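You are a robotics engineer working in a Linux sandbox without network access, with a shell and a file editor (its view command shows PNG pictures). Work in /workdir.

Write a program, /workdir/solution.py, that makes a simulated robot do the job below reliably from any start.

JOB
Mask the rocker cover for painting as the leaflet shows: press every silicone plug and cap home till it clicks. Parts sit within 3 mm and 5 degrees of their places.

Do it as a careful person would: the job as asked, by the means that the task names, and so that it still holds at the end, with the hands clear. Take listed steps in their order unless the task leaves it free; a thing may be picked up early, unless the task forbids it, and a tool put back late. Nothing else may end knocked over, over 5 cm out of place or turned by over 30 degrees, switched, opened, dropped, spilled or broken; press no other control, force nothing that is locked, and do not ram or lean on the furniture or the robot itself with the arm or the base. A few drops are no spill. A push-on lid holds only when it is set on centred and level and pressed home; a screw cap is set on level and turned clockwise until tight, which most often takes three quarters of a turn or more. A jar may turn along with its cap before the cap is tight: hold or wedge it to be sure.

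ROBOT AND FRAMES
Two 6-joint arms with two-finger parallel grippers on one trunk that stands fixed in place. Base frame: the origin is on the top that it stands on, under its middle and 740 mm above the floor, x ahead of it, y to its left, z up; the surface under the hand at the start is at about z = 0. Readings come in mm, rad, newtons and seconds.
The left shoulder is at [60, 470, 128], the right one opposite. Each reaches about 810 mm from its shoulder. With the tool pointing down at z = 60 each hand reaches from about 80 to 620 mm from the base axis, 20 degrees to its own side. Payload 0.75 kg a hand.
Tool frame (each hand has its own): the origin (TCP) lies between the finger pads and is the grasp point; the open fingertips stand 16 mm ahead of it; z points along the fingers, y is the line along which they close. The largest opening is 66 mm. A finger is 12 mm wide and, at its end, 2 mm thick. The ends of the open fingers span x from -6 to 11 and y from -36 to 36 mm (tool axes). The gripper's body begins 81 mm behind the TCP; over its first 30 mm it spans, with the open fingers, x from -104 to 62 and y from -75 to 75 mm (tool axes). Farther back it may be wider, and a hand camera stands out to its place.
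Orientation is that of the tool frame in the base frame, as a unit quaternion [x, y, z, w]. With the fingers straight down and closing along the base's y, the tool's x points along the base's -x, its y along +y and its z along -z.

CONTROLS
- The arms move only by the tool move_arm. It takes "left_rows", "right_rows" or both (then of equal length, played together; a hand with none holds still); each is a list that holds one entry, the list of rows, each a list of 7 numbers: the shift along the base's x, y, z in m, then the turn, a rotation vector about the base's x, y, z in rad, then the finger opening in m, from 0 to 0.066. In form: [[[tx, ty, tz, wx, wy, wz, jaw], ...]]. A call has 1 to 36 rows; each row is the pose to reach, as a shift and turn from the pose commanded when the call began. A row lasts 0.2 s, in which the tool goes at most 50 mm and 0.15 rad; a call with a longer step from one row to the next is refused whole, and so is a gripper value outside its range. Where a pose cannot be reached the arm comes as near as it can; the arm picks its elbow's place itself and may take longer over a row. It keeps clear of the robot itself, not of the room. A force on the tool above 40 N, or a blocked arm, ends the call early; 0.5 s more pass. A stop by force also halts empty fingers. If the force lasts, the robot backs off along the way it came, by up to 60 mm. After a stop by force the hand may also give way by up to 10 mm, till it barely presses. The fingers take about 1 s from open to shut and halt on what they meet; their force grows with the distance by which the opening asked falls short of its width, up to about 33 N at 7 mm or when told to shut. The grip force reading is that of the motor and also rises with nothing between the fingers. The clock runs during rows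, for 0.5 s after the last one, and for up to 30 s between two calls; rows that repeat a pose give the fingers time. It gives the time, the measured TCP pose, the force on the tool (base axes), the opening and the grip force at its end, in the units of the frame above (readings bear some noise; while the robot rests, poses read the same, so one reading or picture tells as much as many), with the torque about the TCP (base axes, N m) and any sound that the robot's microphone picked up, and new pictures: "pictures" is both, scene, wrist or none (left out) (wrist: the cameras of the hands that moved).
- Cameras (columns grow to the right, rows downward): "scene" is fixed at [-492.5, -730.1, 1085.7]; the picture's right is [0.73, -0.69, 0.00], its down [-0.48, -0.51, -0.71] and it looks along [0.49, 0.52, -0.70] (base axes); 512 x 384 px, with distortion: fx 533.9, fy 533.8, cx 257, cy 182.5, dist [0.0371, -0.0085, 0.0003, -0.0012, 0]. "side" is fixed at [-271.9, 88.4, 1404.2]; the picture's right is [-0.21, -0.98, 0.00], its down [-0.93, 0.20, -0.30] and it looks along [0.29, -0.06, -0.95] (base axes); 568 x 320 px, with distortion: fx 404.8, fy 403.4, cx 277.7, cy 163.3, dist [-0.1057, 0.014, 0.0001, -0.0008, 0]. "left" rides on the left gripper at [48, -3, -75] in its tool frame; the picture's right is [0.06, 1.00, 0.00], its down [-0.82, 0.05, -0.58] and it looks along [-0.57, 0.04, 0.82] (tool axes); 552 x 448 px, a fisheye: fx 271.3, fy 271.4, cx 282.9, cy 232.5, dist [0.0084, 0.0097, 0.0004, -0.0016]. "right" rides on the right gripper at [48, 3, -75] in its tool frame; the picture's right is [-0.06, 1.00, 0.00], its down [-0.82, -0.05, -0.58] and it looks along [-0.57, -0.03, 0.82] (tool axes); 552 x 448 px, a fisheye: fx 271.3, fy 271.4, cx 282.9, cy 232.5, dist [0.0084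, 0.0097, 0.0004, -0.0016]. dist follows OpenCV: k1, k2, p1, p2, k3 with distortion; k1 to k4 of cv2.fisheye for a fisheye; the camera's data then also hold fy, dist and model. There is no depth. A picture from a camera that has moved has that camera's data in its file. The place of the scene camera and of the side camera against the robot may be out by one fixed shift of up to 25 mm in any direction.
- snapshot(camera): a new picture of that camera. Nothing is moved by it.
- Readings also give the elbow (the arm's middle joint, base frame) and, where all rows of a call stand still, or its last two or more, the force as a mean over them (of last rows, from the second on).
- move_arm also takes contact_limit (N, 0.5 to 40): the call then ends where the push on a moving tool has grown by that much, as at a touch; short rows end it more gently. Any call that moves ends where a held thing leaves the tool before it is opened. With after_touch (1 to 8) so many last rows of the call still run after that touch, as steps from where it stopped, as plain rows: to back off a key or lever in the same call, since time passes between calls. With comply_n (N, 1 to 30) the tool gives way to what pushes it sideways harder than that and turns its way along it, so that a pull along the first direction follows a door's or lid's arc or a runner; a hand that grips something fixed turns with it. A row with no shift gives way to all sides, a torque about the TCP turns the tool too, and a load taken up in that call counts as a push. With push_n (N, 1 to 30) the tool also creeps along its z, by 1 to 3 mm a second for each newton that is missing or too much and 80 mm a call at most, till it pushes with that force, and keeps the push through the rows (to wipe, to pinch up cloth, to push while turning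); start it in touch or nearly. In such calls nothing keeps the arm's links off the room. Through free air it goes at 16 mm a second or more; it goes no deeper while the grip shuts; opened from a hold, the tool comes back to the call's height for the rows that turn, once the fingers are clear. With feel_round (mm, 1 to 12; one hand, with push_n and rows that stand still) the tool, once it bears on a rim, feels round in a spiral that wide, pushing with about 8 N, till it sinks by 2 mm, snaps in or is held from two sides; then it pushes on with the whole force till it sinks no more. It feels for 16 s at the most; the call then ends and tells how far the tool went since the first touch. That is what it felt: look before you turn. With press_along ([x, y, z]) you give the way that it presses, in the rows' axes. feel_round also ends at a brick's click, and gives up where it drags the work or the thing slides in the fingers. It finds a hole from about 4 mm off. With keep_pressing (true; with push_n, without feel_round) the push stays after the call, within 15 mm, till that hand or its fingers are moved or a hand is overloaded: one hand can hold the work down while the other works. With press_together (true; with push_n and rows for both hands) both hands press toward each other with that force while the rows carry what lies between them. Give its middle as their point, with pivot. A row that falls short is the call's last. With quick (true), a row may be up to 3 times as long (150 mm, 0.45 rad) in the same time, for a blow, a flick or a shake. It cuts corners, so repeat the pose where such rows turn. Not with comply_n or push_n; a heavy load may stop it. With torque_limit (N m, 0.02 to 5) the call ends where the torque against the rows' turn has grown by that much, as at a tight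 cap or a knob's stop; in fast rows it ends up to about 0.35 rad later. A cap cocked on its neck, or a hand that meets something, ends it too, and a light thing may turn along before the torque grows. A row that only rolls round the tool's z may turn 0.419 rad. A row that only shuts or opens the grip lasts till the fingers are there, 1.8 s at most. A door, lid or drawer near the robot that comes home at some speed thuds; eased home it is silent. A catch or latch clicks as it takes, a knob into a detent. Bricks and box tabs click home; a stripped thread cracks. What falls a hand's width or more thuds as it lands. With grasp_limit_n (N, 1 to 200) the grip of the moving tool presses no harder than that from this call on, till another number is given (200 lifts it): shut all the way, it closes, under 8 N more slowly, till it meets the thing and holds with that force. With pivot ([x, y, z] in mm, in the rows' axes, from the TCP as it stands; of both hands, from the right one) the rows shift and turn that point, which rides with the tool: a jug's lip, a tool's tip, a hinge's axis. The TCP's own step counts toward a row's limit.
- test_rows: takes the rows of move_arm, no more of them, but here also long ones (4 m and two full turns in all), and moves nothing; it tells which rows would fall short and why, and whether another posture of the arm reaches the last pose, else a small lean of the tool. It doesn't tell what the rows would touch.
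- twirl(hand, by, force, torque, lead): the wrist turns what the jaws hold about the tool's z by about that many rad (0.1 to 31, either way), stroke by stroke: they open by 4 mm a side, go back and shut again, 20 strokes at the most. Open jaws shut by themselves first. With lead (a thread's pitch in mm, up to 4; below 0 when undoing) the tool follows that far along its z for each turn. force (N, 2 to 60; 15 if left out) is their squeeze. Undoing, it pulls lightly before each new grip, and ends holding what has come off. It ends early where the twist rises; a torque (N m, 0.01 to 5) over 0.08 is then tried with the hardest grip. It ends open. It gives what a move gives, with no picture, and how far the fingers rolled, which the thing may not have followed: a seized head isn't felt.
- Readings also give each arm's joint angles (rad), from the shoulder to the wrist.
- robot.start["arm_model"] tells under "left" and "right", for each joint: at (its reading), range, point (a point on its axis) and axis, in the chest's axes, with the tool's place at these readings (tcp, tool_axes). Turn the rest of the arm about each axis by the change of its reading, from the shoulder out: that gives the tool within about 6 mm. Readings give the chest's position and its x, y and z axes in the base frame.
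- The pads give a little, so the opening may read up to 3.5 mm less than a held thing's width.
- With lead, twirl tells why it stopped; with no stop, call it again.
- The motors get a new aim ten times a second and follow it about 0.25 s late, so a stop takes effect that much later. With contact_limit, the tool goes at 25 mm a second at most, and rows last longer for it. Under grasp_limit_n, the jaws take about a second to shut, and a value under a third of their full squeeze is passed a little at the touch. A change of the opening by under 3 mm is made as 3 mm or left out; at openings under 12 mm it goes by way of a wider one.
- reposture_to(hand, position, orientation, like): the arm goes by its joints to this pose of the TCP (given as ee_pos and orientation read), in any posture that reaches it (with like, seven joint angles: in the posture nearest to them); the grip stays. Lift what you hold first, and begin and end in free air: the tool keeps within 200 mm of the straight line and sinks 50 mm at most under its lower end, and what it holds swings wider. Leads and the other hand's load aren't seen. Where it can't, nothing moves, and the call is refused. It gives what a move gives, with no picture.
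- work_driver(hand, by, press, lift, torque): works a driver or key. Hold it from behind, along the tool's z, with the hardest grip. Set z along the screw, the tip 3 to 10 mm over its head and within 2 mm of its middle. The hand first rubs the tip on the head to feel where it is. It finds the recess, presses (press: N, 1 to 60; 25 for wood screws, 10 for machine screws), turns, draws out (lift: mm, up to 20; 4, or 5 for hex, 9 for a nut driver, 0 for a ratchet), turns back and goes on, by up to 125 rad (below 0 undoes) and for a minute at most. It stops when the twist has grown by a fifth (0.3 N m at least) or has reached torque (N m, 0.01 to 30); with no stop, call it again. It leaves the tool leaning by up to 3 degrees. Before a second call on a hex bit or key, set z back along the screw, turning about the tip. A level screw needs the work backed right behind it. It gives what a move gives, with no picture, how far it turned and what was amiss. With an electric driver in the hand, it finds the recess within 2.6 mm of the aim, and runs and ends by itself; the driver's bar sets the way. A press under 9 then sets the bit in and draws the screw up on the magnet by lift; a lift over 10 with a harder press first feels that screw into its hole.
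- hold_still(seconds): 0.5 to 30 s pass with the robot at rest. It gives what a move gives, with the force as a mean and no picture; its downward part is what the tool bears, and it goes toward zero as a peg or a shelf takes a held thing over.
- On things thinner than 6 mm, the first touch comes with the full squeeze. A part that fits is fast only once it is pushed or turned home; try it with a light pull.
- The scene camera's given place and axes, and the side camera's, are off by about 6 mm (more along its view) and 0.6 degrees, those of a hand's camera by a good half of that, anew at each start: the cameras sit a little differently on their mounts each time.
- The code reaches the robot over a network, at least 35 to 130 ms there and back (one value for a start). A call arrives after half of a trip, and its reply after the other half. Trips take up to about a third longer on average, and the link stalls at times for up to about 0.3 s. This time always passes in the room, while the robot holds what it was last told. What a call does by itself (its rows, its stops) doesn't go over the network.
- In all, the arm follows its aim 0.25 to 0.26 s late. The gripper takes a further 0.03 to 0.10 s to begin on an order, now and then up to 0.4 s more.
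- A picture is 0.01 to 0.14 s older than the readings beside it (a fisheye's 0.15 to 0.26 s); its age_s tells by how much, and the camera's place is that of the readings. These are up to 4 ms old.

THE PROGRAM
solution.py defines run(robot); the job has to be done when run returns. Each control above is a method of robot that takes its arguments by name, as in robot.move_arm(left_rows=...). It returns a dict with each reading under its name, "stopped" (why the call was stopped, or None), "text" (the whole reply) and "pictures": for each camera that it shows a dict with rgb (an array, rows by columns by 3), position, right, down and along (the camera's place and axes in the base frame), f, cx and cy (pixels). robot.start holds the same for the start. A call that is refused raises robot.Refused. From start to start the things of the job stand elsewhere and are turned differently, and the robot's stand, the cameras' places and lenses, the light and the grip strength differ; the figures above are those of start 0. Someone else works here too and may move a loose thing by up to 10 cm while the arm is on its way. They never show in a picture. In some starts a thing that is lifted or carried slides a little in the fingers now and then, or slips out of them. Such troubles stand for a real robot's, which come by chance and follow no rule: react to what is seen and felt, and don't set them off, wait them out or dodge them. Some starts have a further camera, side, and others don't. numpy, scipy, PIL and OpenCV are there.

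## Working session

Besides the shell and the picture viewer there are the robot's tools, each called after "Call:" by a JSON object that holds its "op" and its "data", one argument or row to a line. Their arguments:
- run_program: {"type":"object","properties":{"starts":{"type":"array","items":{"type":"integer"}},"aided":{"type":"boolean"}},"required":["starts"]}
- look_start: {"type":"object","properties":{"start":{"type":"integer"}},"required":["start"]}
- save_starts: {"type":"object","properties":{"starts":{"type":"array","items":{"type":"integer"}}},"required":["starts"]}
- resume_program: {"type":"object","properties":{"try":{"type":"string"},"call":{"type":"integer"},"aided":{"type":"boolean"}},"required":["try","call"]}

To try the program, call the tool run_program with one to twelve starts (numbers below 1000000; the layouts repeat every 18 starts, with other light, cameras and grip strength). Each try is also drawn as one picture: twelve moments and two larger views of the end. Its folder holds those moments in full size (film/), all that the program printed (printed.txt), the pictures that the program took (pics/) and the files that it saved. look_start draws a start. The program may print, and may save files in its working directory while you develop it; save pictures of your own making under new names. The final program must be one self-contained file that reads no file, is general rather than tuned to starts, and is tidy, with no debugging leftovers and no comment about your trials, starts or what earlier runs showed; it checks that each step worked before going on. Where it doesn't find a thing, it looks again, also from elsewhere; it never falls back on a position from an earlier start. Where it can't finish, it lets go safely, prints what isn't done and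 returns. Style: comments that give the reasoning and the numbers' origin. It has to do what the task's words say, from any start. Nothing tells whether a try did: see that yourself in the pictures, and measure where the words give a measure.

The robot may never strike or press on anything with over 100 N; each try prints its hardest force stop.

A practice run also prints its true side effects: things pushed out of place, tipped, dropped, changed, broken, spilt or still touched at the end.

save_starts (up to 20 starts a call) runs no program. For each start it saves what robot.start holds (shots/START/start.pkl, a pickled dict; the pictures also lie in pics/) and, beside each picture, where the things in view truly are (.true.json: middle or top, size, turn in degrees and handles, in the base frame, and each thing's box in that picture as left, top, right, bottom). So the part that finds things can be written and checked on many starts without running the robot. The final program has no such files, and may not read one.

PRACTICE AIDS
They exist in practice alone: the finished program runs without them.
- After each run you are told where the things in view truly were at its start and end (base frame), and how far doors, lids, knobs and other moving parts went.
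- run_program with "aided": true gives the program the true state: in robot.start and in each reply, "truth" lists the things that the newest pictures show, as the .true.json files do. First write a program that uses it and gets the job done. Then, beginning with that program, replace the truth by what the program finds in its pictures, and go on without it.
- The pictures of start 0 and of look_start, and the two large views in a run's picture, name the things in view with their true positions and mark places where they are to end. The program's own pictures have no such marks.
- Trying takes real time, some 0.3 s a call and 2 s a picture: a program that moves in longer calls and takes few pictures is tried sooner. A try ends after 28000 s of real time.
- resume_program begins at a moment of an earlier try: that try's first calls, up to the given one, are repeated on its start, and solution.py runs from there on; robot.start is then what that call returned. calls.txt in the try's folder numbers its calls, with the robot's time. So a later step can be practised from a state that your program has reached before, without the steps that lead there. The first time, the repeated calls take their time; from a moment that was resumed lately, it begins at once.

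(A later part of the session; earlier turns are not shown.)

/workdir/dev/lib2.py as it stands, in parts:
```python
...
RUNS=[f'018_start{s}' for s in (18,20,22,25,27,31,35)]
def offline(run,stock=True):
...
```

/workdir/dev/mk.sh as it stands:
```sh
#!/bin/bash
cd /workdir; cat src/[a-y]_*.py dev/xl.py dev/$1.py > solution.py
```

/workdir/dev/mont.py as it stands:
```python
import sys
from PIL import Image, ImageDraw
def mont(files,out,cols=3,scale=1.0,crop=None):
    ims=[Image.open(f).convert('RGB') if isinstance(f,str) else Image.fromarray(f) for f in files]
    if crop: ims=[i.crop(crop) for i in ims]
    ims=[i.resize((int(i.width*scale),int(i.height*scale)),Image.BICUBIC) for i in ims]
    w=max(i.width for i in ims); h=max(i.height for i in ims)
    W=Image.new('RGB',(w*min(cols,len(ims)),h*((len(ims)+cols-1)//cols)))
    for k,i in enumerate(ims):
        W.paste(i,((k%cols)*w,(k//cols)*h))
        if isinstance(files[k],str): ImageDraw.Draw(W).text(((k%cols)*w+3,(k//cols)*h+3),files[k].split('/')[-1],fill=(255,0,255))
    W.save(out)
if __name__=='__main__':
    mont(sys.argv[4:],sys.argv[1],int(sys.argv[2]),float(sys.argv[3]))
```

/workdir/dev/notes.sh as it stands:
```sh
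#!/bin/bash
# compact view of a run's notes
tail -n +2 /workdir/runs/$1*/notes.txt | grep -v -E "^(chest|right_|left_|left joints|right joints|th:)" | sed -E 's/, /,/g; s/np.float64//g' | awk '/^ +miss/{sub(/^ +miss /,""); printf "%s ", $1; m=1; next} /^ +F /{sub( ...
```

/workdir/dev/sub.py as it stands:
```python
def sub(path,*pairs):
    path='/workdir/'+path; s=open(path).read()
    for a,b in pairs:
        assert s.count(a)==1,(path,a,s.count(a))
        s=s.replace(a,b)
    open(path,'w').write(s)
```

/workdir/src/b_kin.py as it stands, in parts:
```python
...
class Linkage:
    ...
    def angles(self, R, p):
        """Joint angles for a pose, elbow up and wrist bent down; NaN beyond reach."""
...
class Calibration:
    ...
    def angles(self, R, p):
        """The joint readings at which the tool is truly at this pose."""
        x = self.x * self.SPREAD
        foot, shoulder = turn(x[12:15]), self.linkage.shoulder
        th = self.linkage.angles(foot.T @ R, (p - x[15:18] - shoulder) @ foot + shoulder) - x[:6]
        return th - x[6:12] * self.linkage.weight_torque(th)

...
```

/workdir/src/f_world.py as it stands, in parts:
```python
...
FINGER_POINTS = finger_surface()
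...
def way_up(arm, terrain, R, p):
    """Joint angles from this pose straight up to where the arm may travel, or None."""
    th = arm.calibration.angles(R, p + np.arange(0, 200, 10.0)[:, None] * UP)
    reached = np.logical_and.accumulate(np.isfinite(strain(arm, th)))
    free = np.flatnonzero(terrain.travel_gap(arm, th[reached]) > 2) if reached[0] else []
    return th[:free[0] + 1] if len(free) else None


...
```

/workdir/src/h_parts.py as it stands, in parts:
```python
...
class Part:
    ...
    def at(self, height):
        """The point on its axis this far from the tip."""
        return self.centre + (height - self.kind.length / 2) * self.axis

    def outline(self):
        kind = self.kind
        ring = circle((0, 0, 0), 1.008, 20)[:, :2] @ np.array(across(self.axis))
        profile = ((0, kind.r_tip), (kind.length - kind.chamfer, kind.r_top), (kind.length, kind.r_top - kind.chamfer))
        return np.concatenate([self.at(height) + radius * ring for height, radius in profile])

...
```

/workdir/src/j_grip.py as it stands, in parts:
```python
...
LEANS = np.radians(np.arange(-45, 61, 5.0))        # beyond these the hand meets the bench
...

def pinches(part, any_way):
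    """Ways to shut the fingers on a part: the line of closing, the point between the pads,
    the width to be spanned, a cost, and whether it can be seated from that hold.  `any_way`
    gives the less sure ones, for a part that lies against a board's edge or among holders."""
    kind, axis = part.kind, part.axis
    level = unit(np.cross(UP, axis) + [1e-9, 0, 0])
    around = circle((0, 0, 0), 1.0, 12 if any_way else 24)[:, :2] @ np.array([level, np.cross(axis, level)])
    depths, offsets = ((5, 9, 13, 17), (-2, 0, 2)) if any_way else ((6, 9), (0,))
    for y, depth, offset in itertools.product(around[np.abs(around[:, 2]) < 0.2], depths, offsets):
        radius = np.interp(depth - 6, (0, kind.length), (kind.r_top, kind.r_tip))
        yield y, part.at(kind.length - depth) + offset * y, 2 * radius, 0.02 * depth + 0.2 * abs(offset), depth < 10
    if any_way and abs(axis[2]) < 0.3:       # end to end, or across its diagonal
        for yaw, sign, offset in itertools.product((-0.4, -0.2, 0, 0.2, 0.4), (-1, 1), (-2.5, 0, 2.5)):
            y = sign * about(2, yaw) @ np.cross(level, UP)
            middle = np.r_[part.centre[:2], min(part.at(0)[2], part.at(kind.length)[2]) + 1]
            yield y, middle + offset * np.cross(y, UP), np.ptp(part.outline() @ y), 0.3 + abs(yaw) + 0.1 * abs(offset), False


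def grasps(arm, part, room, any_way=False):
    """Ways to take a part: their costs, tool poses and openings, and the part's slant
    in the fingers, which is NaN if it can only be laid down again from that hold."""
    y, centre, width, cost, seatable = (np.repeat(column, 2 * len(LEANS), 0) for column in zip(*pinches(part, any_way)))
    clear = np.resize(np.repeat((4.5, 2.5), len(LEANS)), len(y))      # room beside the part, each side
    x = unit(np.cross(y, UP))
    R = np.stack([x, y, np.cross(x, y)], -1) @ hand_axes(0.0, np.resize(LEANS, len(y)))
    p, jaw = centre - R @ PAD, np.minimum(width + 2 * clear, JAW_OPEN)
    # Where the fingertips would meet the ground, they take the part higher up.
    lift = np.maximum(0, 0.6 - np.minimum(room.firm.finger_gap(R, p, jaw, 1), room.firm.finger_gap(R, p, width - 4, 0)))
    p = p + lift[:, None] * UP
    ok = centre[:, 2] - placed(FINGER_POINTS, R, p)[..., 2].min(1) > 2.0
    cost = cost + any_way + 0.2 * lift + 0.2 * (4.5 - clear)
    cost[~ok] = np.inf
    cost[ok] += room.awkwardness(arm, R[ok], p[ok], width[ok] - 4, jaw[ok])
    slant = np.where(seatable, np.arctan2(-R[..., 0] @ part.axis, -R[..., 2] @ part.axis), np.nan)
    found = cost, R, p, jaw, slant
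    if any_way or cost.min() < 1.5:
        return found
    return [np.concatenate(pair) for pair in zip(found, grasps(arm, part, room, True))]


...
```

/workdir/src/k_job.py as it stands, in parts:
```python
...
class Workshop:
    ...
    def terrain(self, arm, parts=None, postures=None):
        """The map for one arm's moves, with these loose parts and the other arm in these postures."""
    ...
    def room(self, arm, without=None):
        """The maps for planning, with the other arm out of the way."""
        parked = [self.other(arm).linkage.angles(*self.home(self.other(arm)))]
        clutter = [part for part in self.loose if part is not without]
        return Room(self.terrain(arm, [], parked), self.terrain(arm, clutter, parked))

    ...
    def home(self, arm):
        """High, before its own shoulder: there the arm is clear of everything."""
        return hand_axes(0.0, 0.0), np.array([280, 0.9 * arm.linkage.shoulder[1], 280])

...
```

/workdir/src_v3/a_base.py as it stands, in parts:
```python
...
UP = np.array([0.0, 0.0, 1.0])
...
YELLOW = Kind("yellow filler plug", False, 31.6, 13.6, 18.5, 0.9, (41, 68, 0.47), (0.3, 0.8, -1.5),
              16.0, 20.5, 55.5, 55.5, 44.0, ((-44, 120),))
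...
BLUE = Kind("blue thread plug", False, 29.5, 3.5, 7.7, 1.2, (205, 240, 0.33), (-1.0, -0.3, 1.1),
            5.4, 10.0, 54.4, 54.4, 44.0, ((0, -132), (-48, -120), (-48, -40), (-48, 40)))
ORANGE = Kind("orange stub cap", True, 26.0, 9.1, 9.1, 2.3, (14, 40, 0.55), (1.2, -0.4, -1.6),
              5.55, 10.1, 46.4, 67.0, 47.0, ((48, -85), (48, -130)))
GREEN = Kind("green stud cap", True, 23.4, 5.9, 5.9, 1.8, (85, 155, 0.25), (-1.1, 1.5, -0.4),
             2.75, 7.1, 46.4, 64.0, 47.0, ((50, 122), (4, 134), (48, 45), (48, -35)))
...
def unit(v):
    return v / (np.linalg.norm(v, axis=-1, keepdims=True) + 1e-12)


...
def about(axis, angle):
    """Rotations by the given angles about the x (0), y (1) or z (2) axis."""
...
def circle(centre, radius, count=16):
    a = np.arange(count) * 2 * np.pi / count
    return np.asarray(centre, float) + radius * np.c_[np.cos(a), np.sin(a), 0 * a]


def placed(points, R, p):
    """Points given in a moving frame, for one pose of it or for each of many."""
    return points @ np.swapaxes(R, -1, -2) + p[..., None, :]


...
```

```bash
cd /workdir/dev; cat > p6.py <<'E'
from lib2 import *
W,V=offline(RUNS[0],stock=False)
cases=[(0,(170,-10),GREEN,(68,-335,6)),(0,(170,-10),YELLOW,(85,337,28)),(1,(170,-10),YELLOW,(53,330,16)),(2,(220,40),BLUE,(166,357,18)),(4,(270,-10),BLUE,(192,382,6)),(6,(270,40),BLUE,(198,425,6)),(7,(270,40),YELLOW,(162,376,16)),
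(8,(220,-10),GREEN,(137,-353,6)),(9,(270,-10),YELLOW,(150,340,16)),(10,(170,-10),BLUE,(136,352,6)),(16,(170,-10),BLUE,(112,342,18)),(16,(170,-10),ORANGE,(148,-361,9))]
for b in W.boards: b.yaw=0.
W.boards[0].p=np.array([0,280,0.]); W.boards[1].p=np.array([0,-265,0.])
for lay,c,kind,pos in cases:
    for A in W.arms:
        A.calibration.x[:]=0; A.calibration.x[15:17]=-np.array(c)/200; A.th=A.linkage.angles(*W.home(A))
    W.loose=[]; A=W.arms[pos[1]<0]; room=W.room(A); o=[]; t0=time.time()
    for a in (np.arange(12)*30*D if not kind.cap else np.arange(6)*30*D) if pos[2]<25 else [0]:
        rise=np.arctan2(kind.r_top-kind.r_tip,kind.length) if pos[2]<25 else np.pi/2
        part=Part(kind,np.array(pos,float)-[*c,0],np.array([np.cos(a)*np.cos(rise),np.sin(a)*np.cos(rise),np.sin(rise)]))
        cost,R,p,jaw,sl=grasps(A,part,room); terr=W.terrain(A,[part])
        ok=[k for k in np.argsort(cost)[:8] if np.isfinite(cost[k]) and way_up(A,terr,R[k],p[k]) is not None]
        o.append('%.1f'%cost[ok[0]] if ok else 'WAY' if np.isfinite(cost.min()) else 'inf')
    print(lay,kind.name[:3],' '.join(o),'%.0fs'%(time.time()-t0))
E
python p6.py
```

```text
0 gre inf 1.1 3.0 3.9 2.1 1.9 1s
0 yel 0.1 0s
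1 yel inf 2.0 1.5 4.0 inf 1.6 inf 2.0 1.5 4.0 4.1 0.3 2s
2 blu 2.7 3.8 4.2 inf 2.9 1.4 1.5 3.2 4.9 inf 3.0 2.9 2s
4 blu 0.1 0.1 1.7 0.2 0.1 0.1 0.1 0.1 1.7 0.1 0.1 0.1 2s
6 blu 0.1 0.1 1.1 1.5 0.3 0.1 0.1 0.4 1.6 0.7 0.1 0.1 3s
7 yel 0.1 2.5 1.5 1.7 1.1 0.2 2.5 2.5 1.5 1.2 0.3 0.2 3s
8 gre 1.3 2.0 0.3 0.3 1.6 1.3 2s
9 yel 0.1 1.2 1.3 0.1 0.1 0.1 0.2 1.3 1.3 0.1 0.2 0.1 3s
10 blu inf inf inf 1.6 inf inf inf inf inf inf inf inf 2s
16 blu 1.1 1.9 2.4 inf 0.3 1.7 2.2 1.9 2.4 inf 1.7 3.1 3s
16 ora 0.1 0.2 0.1 0.1 1.5 1.3 2s
```

```bash
cd /workdir/dev; python - <<'E'
from sub import sub
sub('src/j_grip.py',('''def pinches(part, any_way):
    """Ways to shut the fingers on a part: the line of closing, the point between the pads,
    the width to be spanned, a cost, and whether it can be seated from that hold.  `any_way`
    gives the less sure ones, for a part that lies against a board's edge or among holders."""
    kind, axis = part.kind, part.axis
    level = unit(np.cross(UP, axis) + [1e-9, 0, 0])
    around = circle((0, 0, 0), 1.0, 12 if any_way else 24)[:, :2] @ np.array([level, np.cross(axis, level)])
    depths, offsets = ((5, 9, 13, 17), (-2, 0, 2)) if any_way else ((6, 9), (0,))
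    for y, depth, offset in itertools.product(around[np.abs(around[:, 2]) < 0.2], depths, offsets):
        radius = np.interp(depth - 6, (0, kind.length), (kind.r_top, kind.r_tip))
        yield y, part.at(kind.length - depth) + offset * y, 2 * radius, 0.02 * depth + 0.2 * abs(offset), depth < 10
    if any_way and abs(axis[2]) < 0.3:       # end to end, or across its diagonal
        for yaw, sign, offset in itertools.product((-0.4, -0.2, 0, 0.2, 0.4), (-1, 1), (-2.5, 0, 2.5)):
            y = sign * about(2, yaw) @ np.cross(level, UP)
            middle = np.r_[part.centre[:2], min(part.at(0)[2], part.at(kind.length)[2]) + 1]
            yield y, middle + offset * np.cross(y, UP), np.ptp(part.outline() @ y), 0.3 + abs(yaw) + 0.1 * abs(offset), False


def grasps(arm, part, room, any_way=False):
    """Ways to take a part: their costs, tool poses and openings, and the part's slant
    in the fingers, which is NaN if it can only be laid down again from that hold."""
    y, centre, width, cost, seatable = (np.repeat(column, 2 * len(LEANS), 0) for column in zip(*pinches(part, any_way)))
''','''def pinches(part, daring):
    """Ways to shut the fingers on a part: the line of closing, the point between the pads,
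    the width to be spanned, a cost, and whether it can be seated from that hold.  A `daring` of 1
    gives less sure ones, for a part that lies against a board's edge or among holders,
    and one of 2 also tips the hand sideways, for a part close by the arm's foot."""
    kind, axis = part.kind, part.axis
    level = unit(np.cross(UP, axis) + [1e-9, 0, 0])
    around = circle((0, 0, 0), 1.0, 12 if daring == 1 else 24)[:, :2] @ np.array([level, np.cross(axis, level)])
    tipped = np.abs(around[:, 2])
    around = around[(tipped > 0.2) & (tipped < 0.55) if daring == 2 else tipped < 0.2]
    depths, offsets = (((6, 9), (0,)), ((5, 9, 13, 17), (-2, 0, 2)), ((5, 9, 14), (-1.5, 1.5)))[daring]
    for y, depth, offset in itertools.product(around, depths, offsets):
        radius = np.interp(depth - 6, (0, kind.length), (kind.r_top, kind.r_tip))
        cost = 0.02 * depth + 0.2 * abs(offset) + abs(y[2])
        yield y, part.at(kind.length - depth) + offset * y, 2 * radius, cost, depth < 10
    if daring and abs(axis[2]) < 0.3:        # end to end, or across its diagonal
        slopes, offsets = ((-0.25, 0.25), (-3, 3)) if daring == 2 else ((0,), (-2.5, 0, 2.5))
        for yaw, sign, slope, offset in itertools.product((-0.4, -0.2, 0, 0.2, 0.4), (-1, 1), slopes, offsets):
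            y = unit(sign * about(2, yaw) @ np.cross(level, UP) + slope * UP)
            middle = np.r_[part.centre[:2], min(part.at(0)[2], part.at(kind.length)[2]) + 1] + offset * np.cross(y, UP)
            yield y, middle, np.ptp(part.outline() @ y), 0.3 + abs(yaw) + abs(slope) + 0.1 * abs(offset), False


def grasps(arm, part, room, daring=0):
    """Ways to take a part: their costs, tool poses and openings, and the part's slant
    in the fingers, which is NaN if it can only be laid down again from that hold."""
    ways = list(pinches(part, daring))
    if not ways:
        return grasps(arm, part, room, 0) if daring == 0 else [np.empty((0, *shape)) for shape in ((), (3, 3), (3,), (), ())]
    y, centre, width, cost, seatable = (np.repeat(column, 2 * len(LEANS), 0) for column in zip(*ways))
'''),('''    p = p + lift[:, None] * UP
    ok = centre[:, 2] - placed(FINGER_POINTS, R, p)[..., 2].min(1) > 2.0
    cost = cost + any_way + 0.2 * lift + 0.2 * (4.5 - clear)
''','''    upward = np.cross(x, y)
    p = p + upward * (lift / upward[:, 2])[:, None]
    ok = ((centre[:, None] - placed(FINGER_POINTS, R, p)) * upward[:, None]).sum(-1).max(1) > 2.0
    cost = cost + daring + 0.2 * lift + 0.2 * (4.5 - clear)
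'''),('''    if any_way or cost.min() < 1.5:
        return found
    return [np.concatenate(pair) for pair in zip(found, grasps(arm, part, room, True))]
''','''    if daring == 2 or cost.min() < 1.5 + 2 * daring:
        return found
    return [np.concatenate(pair) for pair in zip(found, grasps(arm, part, room, daring + 1))]
'''))
E
python - <<'E'
import numpy as np
y=np.array([0,1.,0]);x=np.cross(y,[0,0,1]);print(x,np.cross(x,y))
E
python p6.py
```

```text
[1. 0. 0.] [0. 0. 1.]
0 gre 3.6 1.1 3.0 3.7 2.1 1.9 3s
0 yel 0.1 0s
1 yel 3.2 2.0 1.5 3.2 3.2 1.6 3.0 2.0 1.5 3.2 3.8 0.3 6s
2 blu 2.7 3.8 4.2 5.1 2.9 1.4 1.5 3.2 4.9 inf 3.0 2.9 4s
4 blu 0.1 0.1 1.7 0.2 0.1 0.1 0.1 0.1 1.7 0.1 0.1 0.1 2s
6 blu 0.1 0.1 1.1 1.5 0.3 0.1 0.1 0.4 1.6 0.7 0.1 0.1 3s
7 yel 0.1 2.5 1.5 1.7 1.1 0.2 2.5 2.5 1.5 1.2 0.3 0.2 2s
8 gre 1.3 2.0 0.3 0.3 1.6 1.3 2s
9 yel 0.1 1.2 1.3 0.1 0.1 0.1 0.2 1.3 1.3 0.1 0.2 0.1 3s
10 blu inf inf inf 1.6 3.5 inf inf inf inf inf inf inf 4s
16 blu 1.1 1.9 2.4 2.7 0.3 1.7 2.2 1.9 2.4 3.4 1.7 3.1 4s
16 ora 0.1 0.2 0.1 0.1 1.5 1.3 2s
```

```bash
cd /workdir/dev; python - <<'E'
from sub import sub
sub('src/j_grip.py',('''    tipped = np.abs(around[:, 2])
    around = around[(tipped > 0.2) & (tipped < 0.55) if daring == 2 else tipped < 0.2]
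''','''    around = around[np.abs(around[:, 2]) < (0.55 if daring == 2 else 0.2)]
'''),('''    ways = list(pinches(part, daring))
    if not ways:
        return grasps(arm, part, room, 0) if daring == 0 else [np.empty((0, *shape)) for shape in ((), (3, 3), (3,), (), ())]
    y, centre, width, cost, seatable = (np.repeat(column, 2 * len(LEANS), 0) for column in zip(*ways))
''','''    y, centre, width, cost, seatable = (np.repeat(column, 2 * len(LEANS), 0) for column in zip(*pinches(part, daring)))
'''))
E
python p6.py | head -3; ./mk.sh e17
```

```text
0 gre 3.6 1.1 3.0 3.7 2.1 1.9 2s
0 yel 0.1 0s
1 yel 3.2 2.0 1.5 3.2 3.2 1.6 3.0 2.0 1.5 3.2 3.8 0.3 4s
```

Call:
{"op": "run_program", "data": {
  "starts": [54,55,56,61,62,63,64,70]
}}

```text
start 54: the program ran to its end; ended at 602 s after 238 calls; force stops 0; side effects: mk plug8 is still touched; picture: runs/032_start54/film.png
truly, at the start (base frame, mm): yellow filler plug middle [85.0, 337.0, 28.0], turned 65.0 degrees; red well plug middle [139.0, 182.0, 12.0], turned 165.0 degrees; red well plug middle [165.0, 347.0, 28.0], turned -156.0 degrees; red well plug middle [175.0, 250.0, 28.0], turned -80.0 degrees; blue thread plug middle [217.0, 345.0, 27.0], turned -80.0 degrees; blue thread plug middle [284.0, 231.0, 6.0], turned -59.0 degrees; blue thread plug middle [180.0, 303.0, 18.0], turned -14.0 degrees; blue thread plug middle [276.0, 310.0, 6.0], turned -158.0 degrees; orange stub cap middle [140.0, -262.0, 21.0], turned -1.0 degrees; orange stub cap middle [94.0, -271.0, 21.0], turned -27.0 degrees; green stud cap middle [172.0, -190.0, 9.0], turned 47.0 degrees; green stud cap middle [68.0, -335.0, 6.0], turned -137.0 degrees; green stud cap middle [93.0, -215.0, 18.0], turned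 -154.0 degrees; green stud cap middle [228.0, -332.0, 18.0], turned -85.0 degrees; cap board middle [165.0, -273.0, 11.0], turned -90.0 degrees; plug board middle [165.0, 281.0, 10.0], turned -80.0 degrees
truly, at the end (base frame, mm): yellow filler plug middle [126.0, 110.0, 60.0], turned -180.0 degrees; red well plug middle [170.0, -10.0, 60.0], turned 106.0 degrees; red well plug middle [170.0, -90.0, 60.0], turned -126.0 degrees; red well plug middle [170.0, 70.0, 60.0], turned 45.0 degrees; blue thread plug middle [122.0, 30.0, 59.0], turned -106.0 degrees; blue thread plug middle [284.0, 231.0, 6.0], turned -59.0 degrees; blue thread plug middle [179.0, 304.0, 18.0], turned -16.0 degrees; blue thread plug middle [170.0, -141.0, 59.0], turned -47.0 degrees; orange stub cap middle [140.0, -262.0, 21.0], turned -1.0 degrees; orange stub cap middle [94.0, -271.0, 21.0], turned -27.0 degrees; green stud cap middle [172.0, -190.0, 9.0], turned 47.0 degrees; green stud cap middle [68.0, -335.0, 6.0], turned -137.0 degrees; green stud cap middle [93.0, -215.0, 18.0], turned -154.0 degrees; green stud cap middle [228.0, -332.0, 18.0], turned -85.0 degrees; rocker cover middle [170.0, -10.0, 34.0], turned -90.0 degrees; cap board middle [165.0, -273.0, 11.0], turned -90.0 degrees
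5 406 UFuncTypeError(<ufunc 'multiply'>, 'same_kind', dtype('float64'), dtype('bool'), 2)

start 55: the program did not end by itself; ended at 439 s after 122 calls; force stops 0; side effects: none; picture: runs/032_start55/film.png
truly, at the start (base frame, mm): yellow filler plug middle [53.0, 330.0, 16.0], turned -87.0 degrees; red well plug middle [95.0, 225.0, 28.0], turned -88.0 degrees; red well plug middle [179.0, 308.0, 28.0], turned -90.0 degrees; red well plug middle [285.0, 325.0, 12.0], turned -53.0 degrees; blue thread plug middle [291.0, 265.0, 6.0], turned 138.0 degrees; blue thread plug middle [171.0, 187.0, 12.0], turned -112.0 degrees; blue thread plug middle [203.0, 268.0, 18.0], turned 124.0 degrees; blue thread plug middle [270.0, 221.0, 14.0], turned 3.0 degrees; orange stub cap middle [123.0, -316.0, 21.0], turned -121.0 degrees; orange stub cap middle [235.0, -192.0, 9.0], turned -101.0 degrees; green stud cap middle [157.0, -305.0, 18.0], turned 99.0 degrees; green stud cap middle [193.0, -332.0, 18.0], turned 164.0 degrees; green stud cap middle [182.0, -199.0, 6.0], turned 93.0 degrees; green stud cap middle [204.0, -265.0, 18.0], turned 180.0 degrees; masking leaflet middle [429.0, 37.0, 133.0], turned -93.0 degrees; rocker cover middle [170.0, -10.0, 34.0], turned -90.0 degrees
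truly, at the end (base frame, mm): yellow filler plug middle [53.0, 330.0, 16.0], turned -87.0 degrees; red well plug middle [95.0, 225.0, 28.0], turned -88.0 degrees; red well plug middle [179.0, 308.0, 28.0], turned -90.0 degrees; red well plug middle [285.0, 325.0, 12.0], turned -53.0 degrees; blue thread plug middle [291.0, 265.0, 6.0], turned 138.0 degrees; blue thread plug middle [171.0, 187.0, 12.0], turned -112.0 degrees; blue thread plug middle [203.0, 268.0, 18.0], turned 124.0 degrees; blue thread plug middle [270.0, 221.0, 14.0], turned 3.0 degrees; orange stub cap middle [123.0, -316.0, 21.0], turned -121.0 degrees; orange stub cap middle [235.0, -192.0, 9.0], turned -101.0 degrees; green stud cap middle [157.0, -305.0, 18.0], turned 99.0 degrees; green stud cap middle [193.0, -332.0, 18.0], turned 164.0 degrees; green stud cap middle [182.0, -199.0, 6.0], turned 93.0 degrees; green stud cap middle [204.0, -265.0, 18.0], turned 180.0 degrees; cap board middle [159.0, -283.0, 11.0], turned -90.0 degrees; rocker cover middle [170.0, -10.0, 34.0], turned -90.0 degrees

start 56: the program ran to its end; ended at 2741 s after 1389 calls; force stops 2, the hardest at 47 N; side effects: none; picture: runs/032_start56/film.png
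truly, at the start (base frame, mm): yellow filler plug middle [347.0, 370.0, 16.0], turned 104.0 degrees; red well plug middle [166.0, 288.0, 28.0], turned -90.0 degrees; red well plug middle [229.0, 358.0, 28.0], turned -90.0 degrees; red well plug middle [174.0, 225.0, 15.0], turned 121.0 degrees; blue thread plug middle [234.0, 289.0, 27.0], turned 121.0 degrees; blue thread plug middle [240.0, 251.0, 18.0], turned 137.0 degrees; blue thread plug middle [260.0, 406.0, 6.0], turned 67.0 degrees; blue thread plug middle [166.0, 357.0, 18.0], turned -128.0 degrees; orange stub cap middle [225.0, -278.0, 21.0], turned 74.0 degrees; orange stub cap middle [97.0, -268.0, 9.0], turned 7.0 degrees; green stud cap middle [324.0, -265.0, 6.0], turned -32.0 degrees; green stud cap middle [273.0, -274.0, 18.0], turned 87.0 degrees; green stud cap middle [245.0, -237.0, 18.0], turned 65.0 degrees; green stud cap middle [185.0, -282.0, 18.0], turned 121.0 degrees; plug board middle [224.0, 320.0, 10.0], turned -90.0 degrees; masking leaflet middle [466.0, 77.0, 133.0], turned -87.0 degrees
truly, at the end (base frame, mm): yellow filler plug middle [176.0, 161.0, 60.0], turned 26.0 degrees; red well plug middle [220.0, 41.0, 60.0], turned 59.0 degrees; red well plug middle [220.0, -39.0, 60.0], turned 90.0 degrees; red well plug middle [220.0, 121.0, 60.0], turned 62.0 degrees; blue thread plug middle [172.0, -79.0, 59.0], turned 127.0 degrees; blue thread plug middle [172.0, 81.0, 59.0], turned 43.0 degrees; blue thread plug middle [220.0, -91.0, 59.0], turned 145.0 degrees; blue thread plug middle [172.0, 1.0, 59.0], turned 42.0 degrees; orange stub cap middle [268.0, -44.0, 60.0], turned -60.0 degrees; orange stub cap middle [268.0, -89.0, 60.0], turned 176.0 degrees; green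 stud cap middle [268.0, 86.0, 59.0], turned 81.0 degrees; green stud cap middle [270.0, 163.0, 59.0], turned -121.0 degrees; green stud cap middle [268.0, 6.0, 59.0], turned -21.0 degrees; green stud cap middle [224.0, 175.0, 59.0], turned -52.0 degrees; plug board middle [222.0, 321.0, 10.0], turned -90.0 degrees; cap board middle [219.0, -225.0, 11.0], turned -90.0 degrees
14 2035

start 61: the simulator could not run this start; take another

start 62: the simulator could not run this start; take another

start 63: the program ran to its end; ended at 1654 s after 676 calls; force stops 0; side effects: none; picture: runs/032_start63/film.png
truly, at the start (base frame, mm): yellow filler plug middle [150.0, 340.0, 16.0], turned -83.0 degrees; red well plug middle [209.0, 206.0, 28.0], turned 85.0 degrees; red well plug middle [255.0, 268.0, 28.0], turned 163.0 degrees; red well plug middle [268.0, 208.0, 28.0], turned 151.0 degrees; blue thread plug middle [359.0, 300.0, 18.0], turned -76.0 degrees; blue thread plug middle [349.0, 207.0, 18.0], turned 38.0 degrees; blue thread plug middle [301.0, 259.0, 18.0], turned 24.0 degrees; blue thread plug middle [353.0, 255.0, 18.0], turned 137.0 degrees; orange stub cap middle [210.0, -221.0, 21.0], turned -137.0 degrees; orange stub cap middle [350.0, -323.0, 21.0], turned 150.0 degrees; green stud cap middle [221.0, -282.0, 18.0], turned 134.0 degrees; green stud cap middle [304.0, -278.0, 18.0], turned 153.0 degrees; green stud cap middle [281.0, -348.0, 6.0], turned -86.0 degrees; green stud cap middle [339.0, -189.0, 6.0], turned -91.0 degrees; masking leaflet middle [527.0, -52.0, 133.0], turned -104.0 degrees; rocker cover middle [270.0, -10.0, 34.0], turned -90.0 degrees
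truly, at the end (base frame, mm): yellow filler plug middle [226.0, 111.0, 60.0], turned 2.0 degrees; red well plug middle [270.0, 71.0, 60.0], turned -170.0 degrees; red well plug middle [270.0, -89.0, 60.0], turned 54.0 degrees; red well plug middle [270.0, -9.0, 60.0], turned -159.0 degrees; blue thread plug middle [222.0, -129.0, 59.0], turned 85.0 degrees; blue thread plug middle [222.0, 31.0, 59.0], turned 41.0 degrees; blue thread plug middle [270.0, -141.0, 59.0], turned 104.0 degrees; blue thread plug middle [222.0, -49.0, 59.0], turned 80.0 degrees; orange stub cap middle [318.0, -94.0, 60.0], turned -33.0 degrees; orange stub cap middle [318.0, -139.0, 60.0], turned -45.0 degrees; green stud cap middle [318.0, 36.0, 59.0], turned -88.0 degrees; green stud cap middle [320.0, 113.0, 59.0], turned -107.0 degrees; green stud cap middle [318.0, -44.0, 59.0], turned -137.0 degrees; green stud cap middle [274.0, 125.0, 59.0], turned 79.0 degrees; cap board middle [269.0, -275.0, 11.0], turned -90.0 degrees; plug board middle [273.0, 270.0, 10.0], turned -90.0 degrees
14 1331

start 64: the program ran to its end; ended at 1033 s after 387 calls; force stops 0; side effects: none; picture: runs/032_start64/film.png
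truly, at the start (base frame, mm): yellow filler plug middle [116.0, 308.0, 28.0], turned -90.0 degrees; red well plug middle [116.0, 238.0, 28.0], turned -90.0 degrees; red well plug middle [241.0, 198.0, 28.0], turned 61.0 degrees; red well plug middle [186.0, 210.0, 28.0], turned 119.0 degrees; blue thread plug middle [244.0, 340.0, 18.0], turned 164.0 degrees; blue thread plug middle [136.0, 352.0, 6.0], turned 105.0 degrees; blue thread plug middle [294.0, 241.0, 6.0], turned -163.0 degrees; blue thread plug middle [168.0, 255.0, 18.0], turned -138.0 degrees; orange stub cap middle [217.0, -358.0, 13.0], turned -108.0 degrees; orange stub cap middle [174.0, -261.0, 21.0], turned -172.0 degrees; green stud cap middle [263.0, -304.0, 12.0], turned -19.0 degrees; green stud cap middle [87.0, -232.0, 18.0], turned 26.0 degrees; green stud cap middle [217.0, -286.0, 18.0], turned -139.0 degrees; green stud cap middle [284.0, -238.0, 6.0], turned 70.0 degrees; masking leaflet middle [424.0, -117.0, 133.0], turned -96.0 degrees; rocker cover middle [170.0, -10.0, 34.0], turned -90.0 degrees
truly, at the end (base frame, mm): yellow filler plug middle [126.0, 111.0, 60.0], turned -70.0 degrees; red well plug middle [170.0, 71.0, 60.0], turned -48.0 degrees; red well plug middle [170.0, -89.0, 60.0], turned 38.0 degrees; red well plug middle [170.0, -9.0, 60.0], turned 154.0 degrees; blue thread plug middle [122.0, -49.0, 59.0], turned 47.0 degrees; blue thread plug middle [136.0, 352.0, 6.0], turned 106.0 degrees; blue thread plug middle [122.0, 31.0, 59.0], turned 135.0 degrees; blue thread plug middle [170.0, -141.0, 59.0], turned 72.0 degrees; orange stub cap middle [217.0, -358.0, 13.0], turned -108.0 degrees; orange stub cap middle [174.0, -261.0, 21.0], turned -172.0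 degrees; green stud cap middle [263.0, -304.0, 12.0], turned -19.0 degrees; green stud cap middle [87.0, -232.0, 18.0], turned 26.0 degrees; green stud cap middle [217.0, -286.0, 18.0], turned -139.0 degrees; green stud cap middle [284.0, -238.0, 6.0], turned 70.0 degrees; cap board middle [169.0, -275.0, 11.0], turned -90.0 degrees; plug board middle [174.0, 270.0, 10.0], turned -90.0 degrees
7 633

start 70: the program ran to its end; ended at 631 s after 253 calls; force stops 1, the hardest at 40 N; side effects: mk plug5 is still touched; picture: runs/032_start70/film.png
truly, at the start (base frame, mm): yellow filler plug middle [66.0, 293.0, 16.0], turned 126.0 degrees; red well plug middle [116.0, 238.0, 28.0], turned -90.0 degrees; red well plug middle [207.0, 363.0, 12.0], turned 150.0 degrees; red well plug middle [288.0, 239.0, 12.0], turned -126.0 degrees; blue thread plug middle [259.0, 332.0, 18.0], turned -151.0 degrees; blue thread plug middle [151.0, 277.0, 18.0], turned -59.0 degrees; blue thread plug middle [220.0, 229.0, 18.0], turned 78.0 degrees; blue thread plug middle [112.0, 342.0, 18.0], turned 112.0 degrees; orange stub cap middle [148.0, -361.0, 9.0], turned -101.0 degrees; orange stub cap middle [245.0, -301.0, 21.0], turned 153.0 degrees; green stud cap middle [199.0, -250.0, 18.0], turned 103.0 degrees; green stud cap middle [59.0, -283.0, 6.0], turned -109.0 degrees; green stud cap middle [186.0, -318.0, 18.0], turned 109.0 degrees; green stud cap middle [282.0, -228.0, 6.0], turned -127.0 degrees; masking leaflet middle [421.0, 45.0, 133.0], turned -92.0 degrees; rocker cover middle [170.0, -10.0, 34.0], turned -90.0 degrees
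truly, at the end (base frame, mm): yellow filler plug middle [126.0, 110.0, 60.0], turned -106.0 degrees; red well plug middle [170.0, 70.0, 60.0], turned -36.0 degrees; red well plug middle [170.0, -90.0, 60.0], turned -83.0 degrees; red well plug middle [170.0, -10.0, 60.0], turned 47.0 degrees; blue thread plug middle [171.0, -142.0, 59.0], turned 52.0 degrees; blue thread plug middle [150.0, 277.0, 18.0], turned -60.0 degrees; blue thread plug middle [220.0, 230.0, 18.0], turned 78.0 degrees; blue thread plug middle [112.0, 344.0, 18.0], turned 106.0 degrees; orange stub cap middle [148.0, -361.0, 9.0], turned -101.0 degrees; orange stub cap middle [245.0, -301.0, 21.0], turned 153.0 degrees; green stud cap middle [199.0, -250.0, 18.0], turned 103.0 degrees; green stud cap middle [59.0, -283.0, 6.0], turned -109.0 degrees; green stud cap middle [186.0, -318.0, 18.0], turned 109.0 degrees; green stud cap middle [282.0, -228.0, 6.0], turned -127.0 degrees; rocker cover middle [170.0, -10.0, 34.0], turned -90.0 degrees; cap board middle [169.0, -275.0, 11.0], turned -90.0 degrees
4 424 UFuncTypeError(<ufunc 'multiply'>, 'same_kind', dtype('float64'), dtype('bool'), 2)
```

```bash
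cd /workdir; free -m | head -2; cat > dev/ev.sh <<'E'
#!/bin/bash
/workdir/dev/notes.sh $1 ${2:-150} | grep -E "PICK|CLICK|give over|FALLEN|Trying|!!|search|^ +cover|Traceback|lay |TEST|Giving|Not done|Error|File|^stock" | sed -E 's/^ +//; s/; the commanded pose is now the measured one//; s/ (well|thread|filler|stub|stud) (plug|cap)//' | awk '/^CLICK/{printf " => ok"; next} {printf "\n%s",$0}'; echo
E
chmod +x dev/ev.sh; sed -i 's/^tail -n +2 /cat /' dev/notes.sh; for s in 54 55 70; do echo "== $s"; dev/ev.sh 032_start$s; done; tail -5 runs/032_start55/printed.txt; tail -4 runs/032_start55/notes.txt
```

```text
               total        used        free      shared  buff/cache   available
Mem:            3984         356        3192          13         666        3628
== 54

stock [('yel',(0.76)),('red',(0.87)),('red',(0.94)),('red',(0.81)),('blu',(0.8)),('blu',(0.85)),('blu',(0.8)),('blu',(0.74)),('ora',(0.92)),('ora',(0.
PICK yel t129 v28 cost 0.8 [-85.4,347.7,27.8] az1.00 -> (-44,120) l - lean -35 sup 0.90 d [-0.7,-0.4,0.5] str 0 => ok
PICK red t188 v33 cost 0.1 [4.8,260.3,28.1] az1.00 -> (0,80) l - lean 15 sup 0.77 d [-0.5,0.6,-0.1] str 0 => ok
PICK red t247 v38 cost 0.3 [-5.9,357.6,27.8] az1.00 -> (0,-80) l - lean 40 sup 0.71 d [-0.7,-0.4,0.6] str 0 => ok
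PICK red t303 v43 cost 3.1 [-31.6,192.0,12.1] az0.15 -> (0,0) l l lean -15 sup 0.90 d [-1.2,0.3,-0.2] str 0
lay left 0.03 0.24 [174.02 412.82  12.06] [0.8  0.58 0.15]
!! None ["left hand out of reach,approached as far as the arm can: row 17 (row 17: the arm would meet the robot's body; short by 3.0 mm and 0.017 ra
Trying again: the left arm was held up: out of reach.
PICK red t369 v46 cost 0.2 [174.0,412.8,12.1] az0.15 -> (0,0) l - lean -45 sup 0.87 d [0.2,0.5,-1.1] str 0 => ok
PICK blu t431 v51 cost 0.1 [46.4,354.4,28.1] az1.00 -> (-48,40) l - lean 25 sup 0.51 d [0.1,0.9,-0.5] str 0 => ok
PICK blu t494 v56 cost 1.6 [105.0,320.1,5.8] az0.14 -> (0,-132) l - lean -35 sup 0.78 d [0.8,0.3,-0.8] str 0
NOCLICK blue [   0 -132]
Traceback (most recent call last):
numpy._core._exceptions._UFuncOutputCastingError: Cannot cast ufunc 'multiply' output from dtype('float64') to dtype('bool') with casting rule 'same_k
Traceback (most recent call last):
File "solution.py",line 2199,in run
File "solution.py",line 2139,in run
File "solution.py",line 2095,in fill
File "solution.py",line 2080,in step
File "solution.py",line 2045,in tamp
LOG_NOTE("TAMP CLICK" if arm.clicked else "TAMP NOCLICK",part.kind.name,xy,borne,part.tamps,tip - FINGERTIP)
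File "solution.py",line 2155,in LOG_NOTE
numpy._core._exceptions._UFuncOutputCastingError: Cannot cast ufunc 'multiply' output from dtype('float64') to dtype('bool') with casting rule 'same_k
== 55

stock [('yel',(0.91)),('red',(0.83)),('red',(0.82)),('red',(0.82)),('blu',(0.78)),('blu',(0.8)),('blu',(0.81)),('blu',(0.66)),('ora',(0.9)),('ora',(0.
give over
give over
give over
give over
give over
give over
search [  3. 280.   0.]
search [-70. 210.   0.]
search [110. 210.   0.]
search [-70. 390.   0.]
search [110. 390.   0.]
search [260. 330.   0.]
search [-70.   0.   0.]
search [110.   0.   0.]
search [ -70. -210.    0.]
== 70

stock [('yel',(0.83)),('red',(0.74)),('red',(0.8)),('red',(0.81)),('blu',(0.79)),('blu',(0.82)),('blu',(0.87)),('blu',(0.84)),('ora',(0.81)),('ora',(0
give over
give over
PICK yel t156 v36 cost 7.7 [-104.8,302.4,16.1] az0.15 -> (-44,120) l l lean -24 sup 0.77 d [0.0,0.9,-0.6] str 0
lay left 0.04 0.25 [239.33 426.1   16.14] [0.71 0.69 0.15]
!! None ["left hand out of reach,approached as far as the arm can: row 19 (row 19: the arm can't take that pose from this posture; short by 9.0 mm a
Trying again: the left arm was held up: out of reach.
PICK yel t225 v40 cost 2.8 [240.2,426.1,16.1] az0.15 -> (-44,120) l - lean 45 sup 0.88 d [-0.7,0.3,-2.3] str 0 => ok
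PICK red t294 v45 cost 0.2 [-54.3,247.1,27.8] az1.00 -> (0,80) l - lean 10 sup 0.81 d [-0.3,0.5,1.0] str 0 => ok
PICK red t347 v50 cost 0.6 [36.9,373.4,12.1] az0.15 -> (0,-80) l - lean -25 sup 0.82 d [-0.5,0.2,-0.3] str 0 => ok
PICK red t413 v57 cost 3.1 [118.7,248.9,12.1] az0.15 -> (0,0) l l lean 40 sup 0.92 d [0.2,-0.3,-0.4] str 0
lay left 0.12 0.35 [140.63 354.36  12.06] [0.55 0.82 0.15]
PICK red t454 v61 cost 0.2 [141.2,356.6,12.1] az0.15 -> (0,0) l - lean -45 sup 0.83 d [-0.9,-0.0,-0.9] str 0 => ok
PICK blu t528 v66 cost 1.0 [89.1,342.7,16.9] az0.07 -> (0,-132) l - lean -40 sup 0.75 d [-0.6,-0.0,-0.4] str 0
NOCLICK blue [   0 -132]
!! stopped in row 5 (right hand): the force on the tool passed its limit at 40 N (the readings are from after the stop); the commanded pose is now t
Traceback (most recent call last):
File "solution.py",line 2199,in run
File "solution.py",line 2139,in run
File "solution.py",line 2095,in fill
File "solution.py",line 2080,in step
File "solution.py",line 2045,in tamp
LOG_NOTE("TAMP CLICK" if arm.clicked else "TAMP NOCLICK",part.kind.name,xy,borne,part.tamps,tip - FINGERTIP)
File "solution.py",line 2155,in LOG_NOTE
numpy._core._exceptions._UFuncOutputCastingError: Cannot cast ufunc 'multiply' output from dtype('float64') to dtype('bool') with casting rule 'same_k
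  boards 11/29 26/56 12/25
    search [110.   0.   0.]
  boards 8/30 10/19 49/89
    search [ -70. -210.    0.]
```

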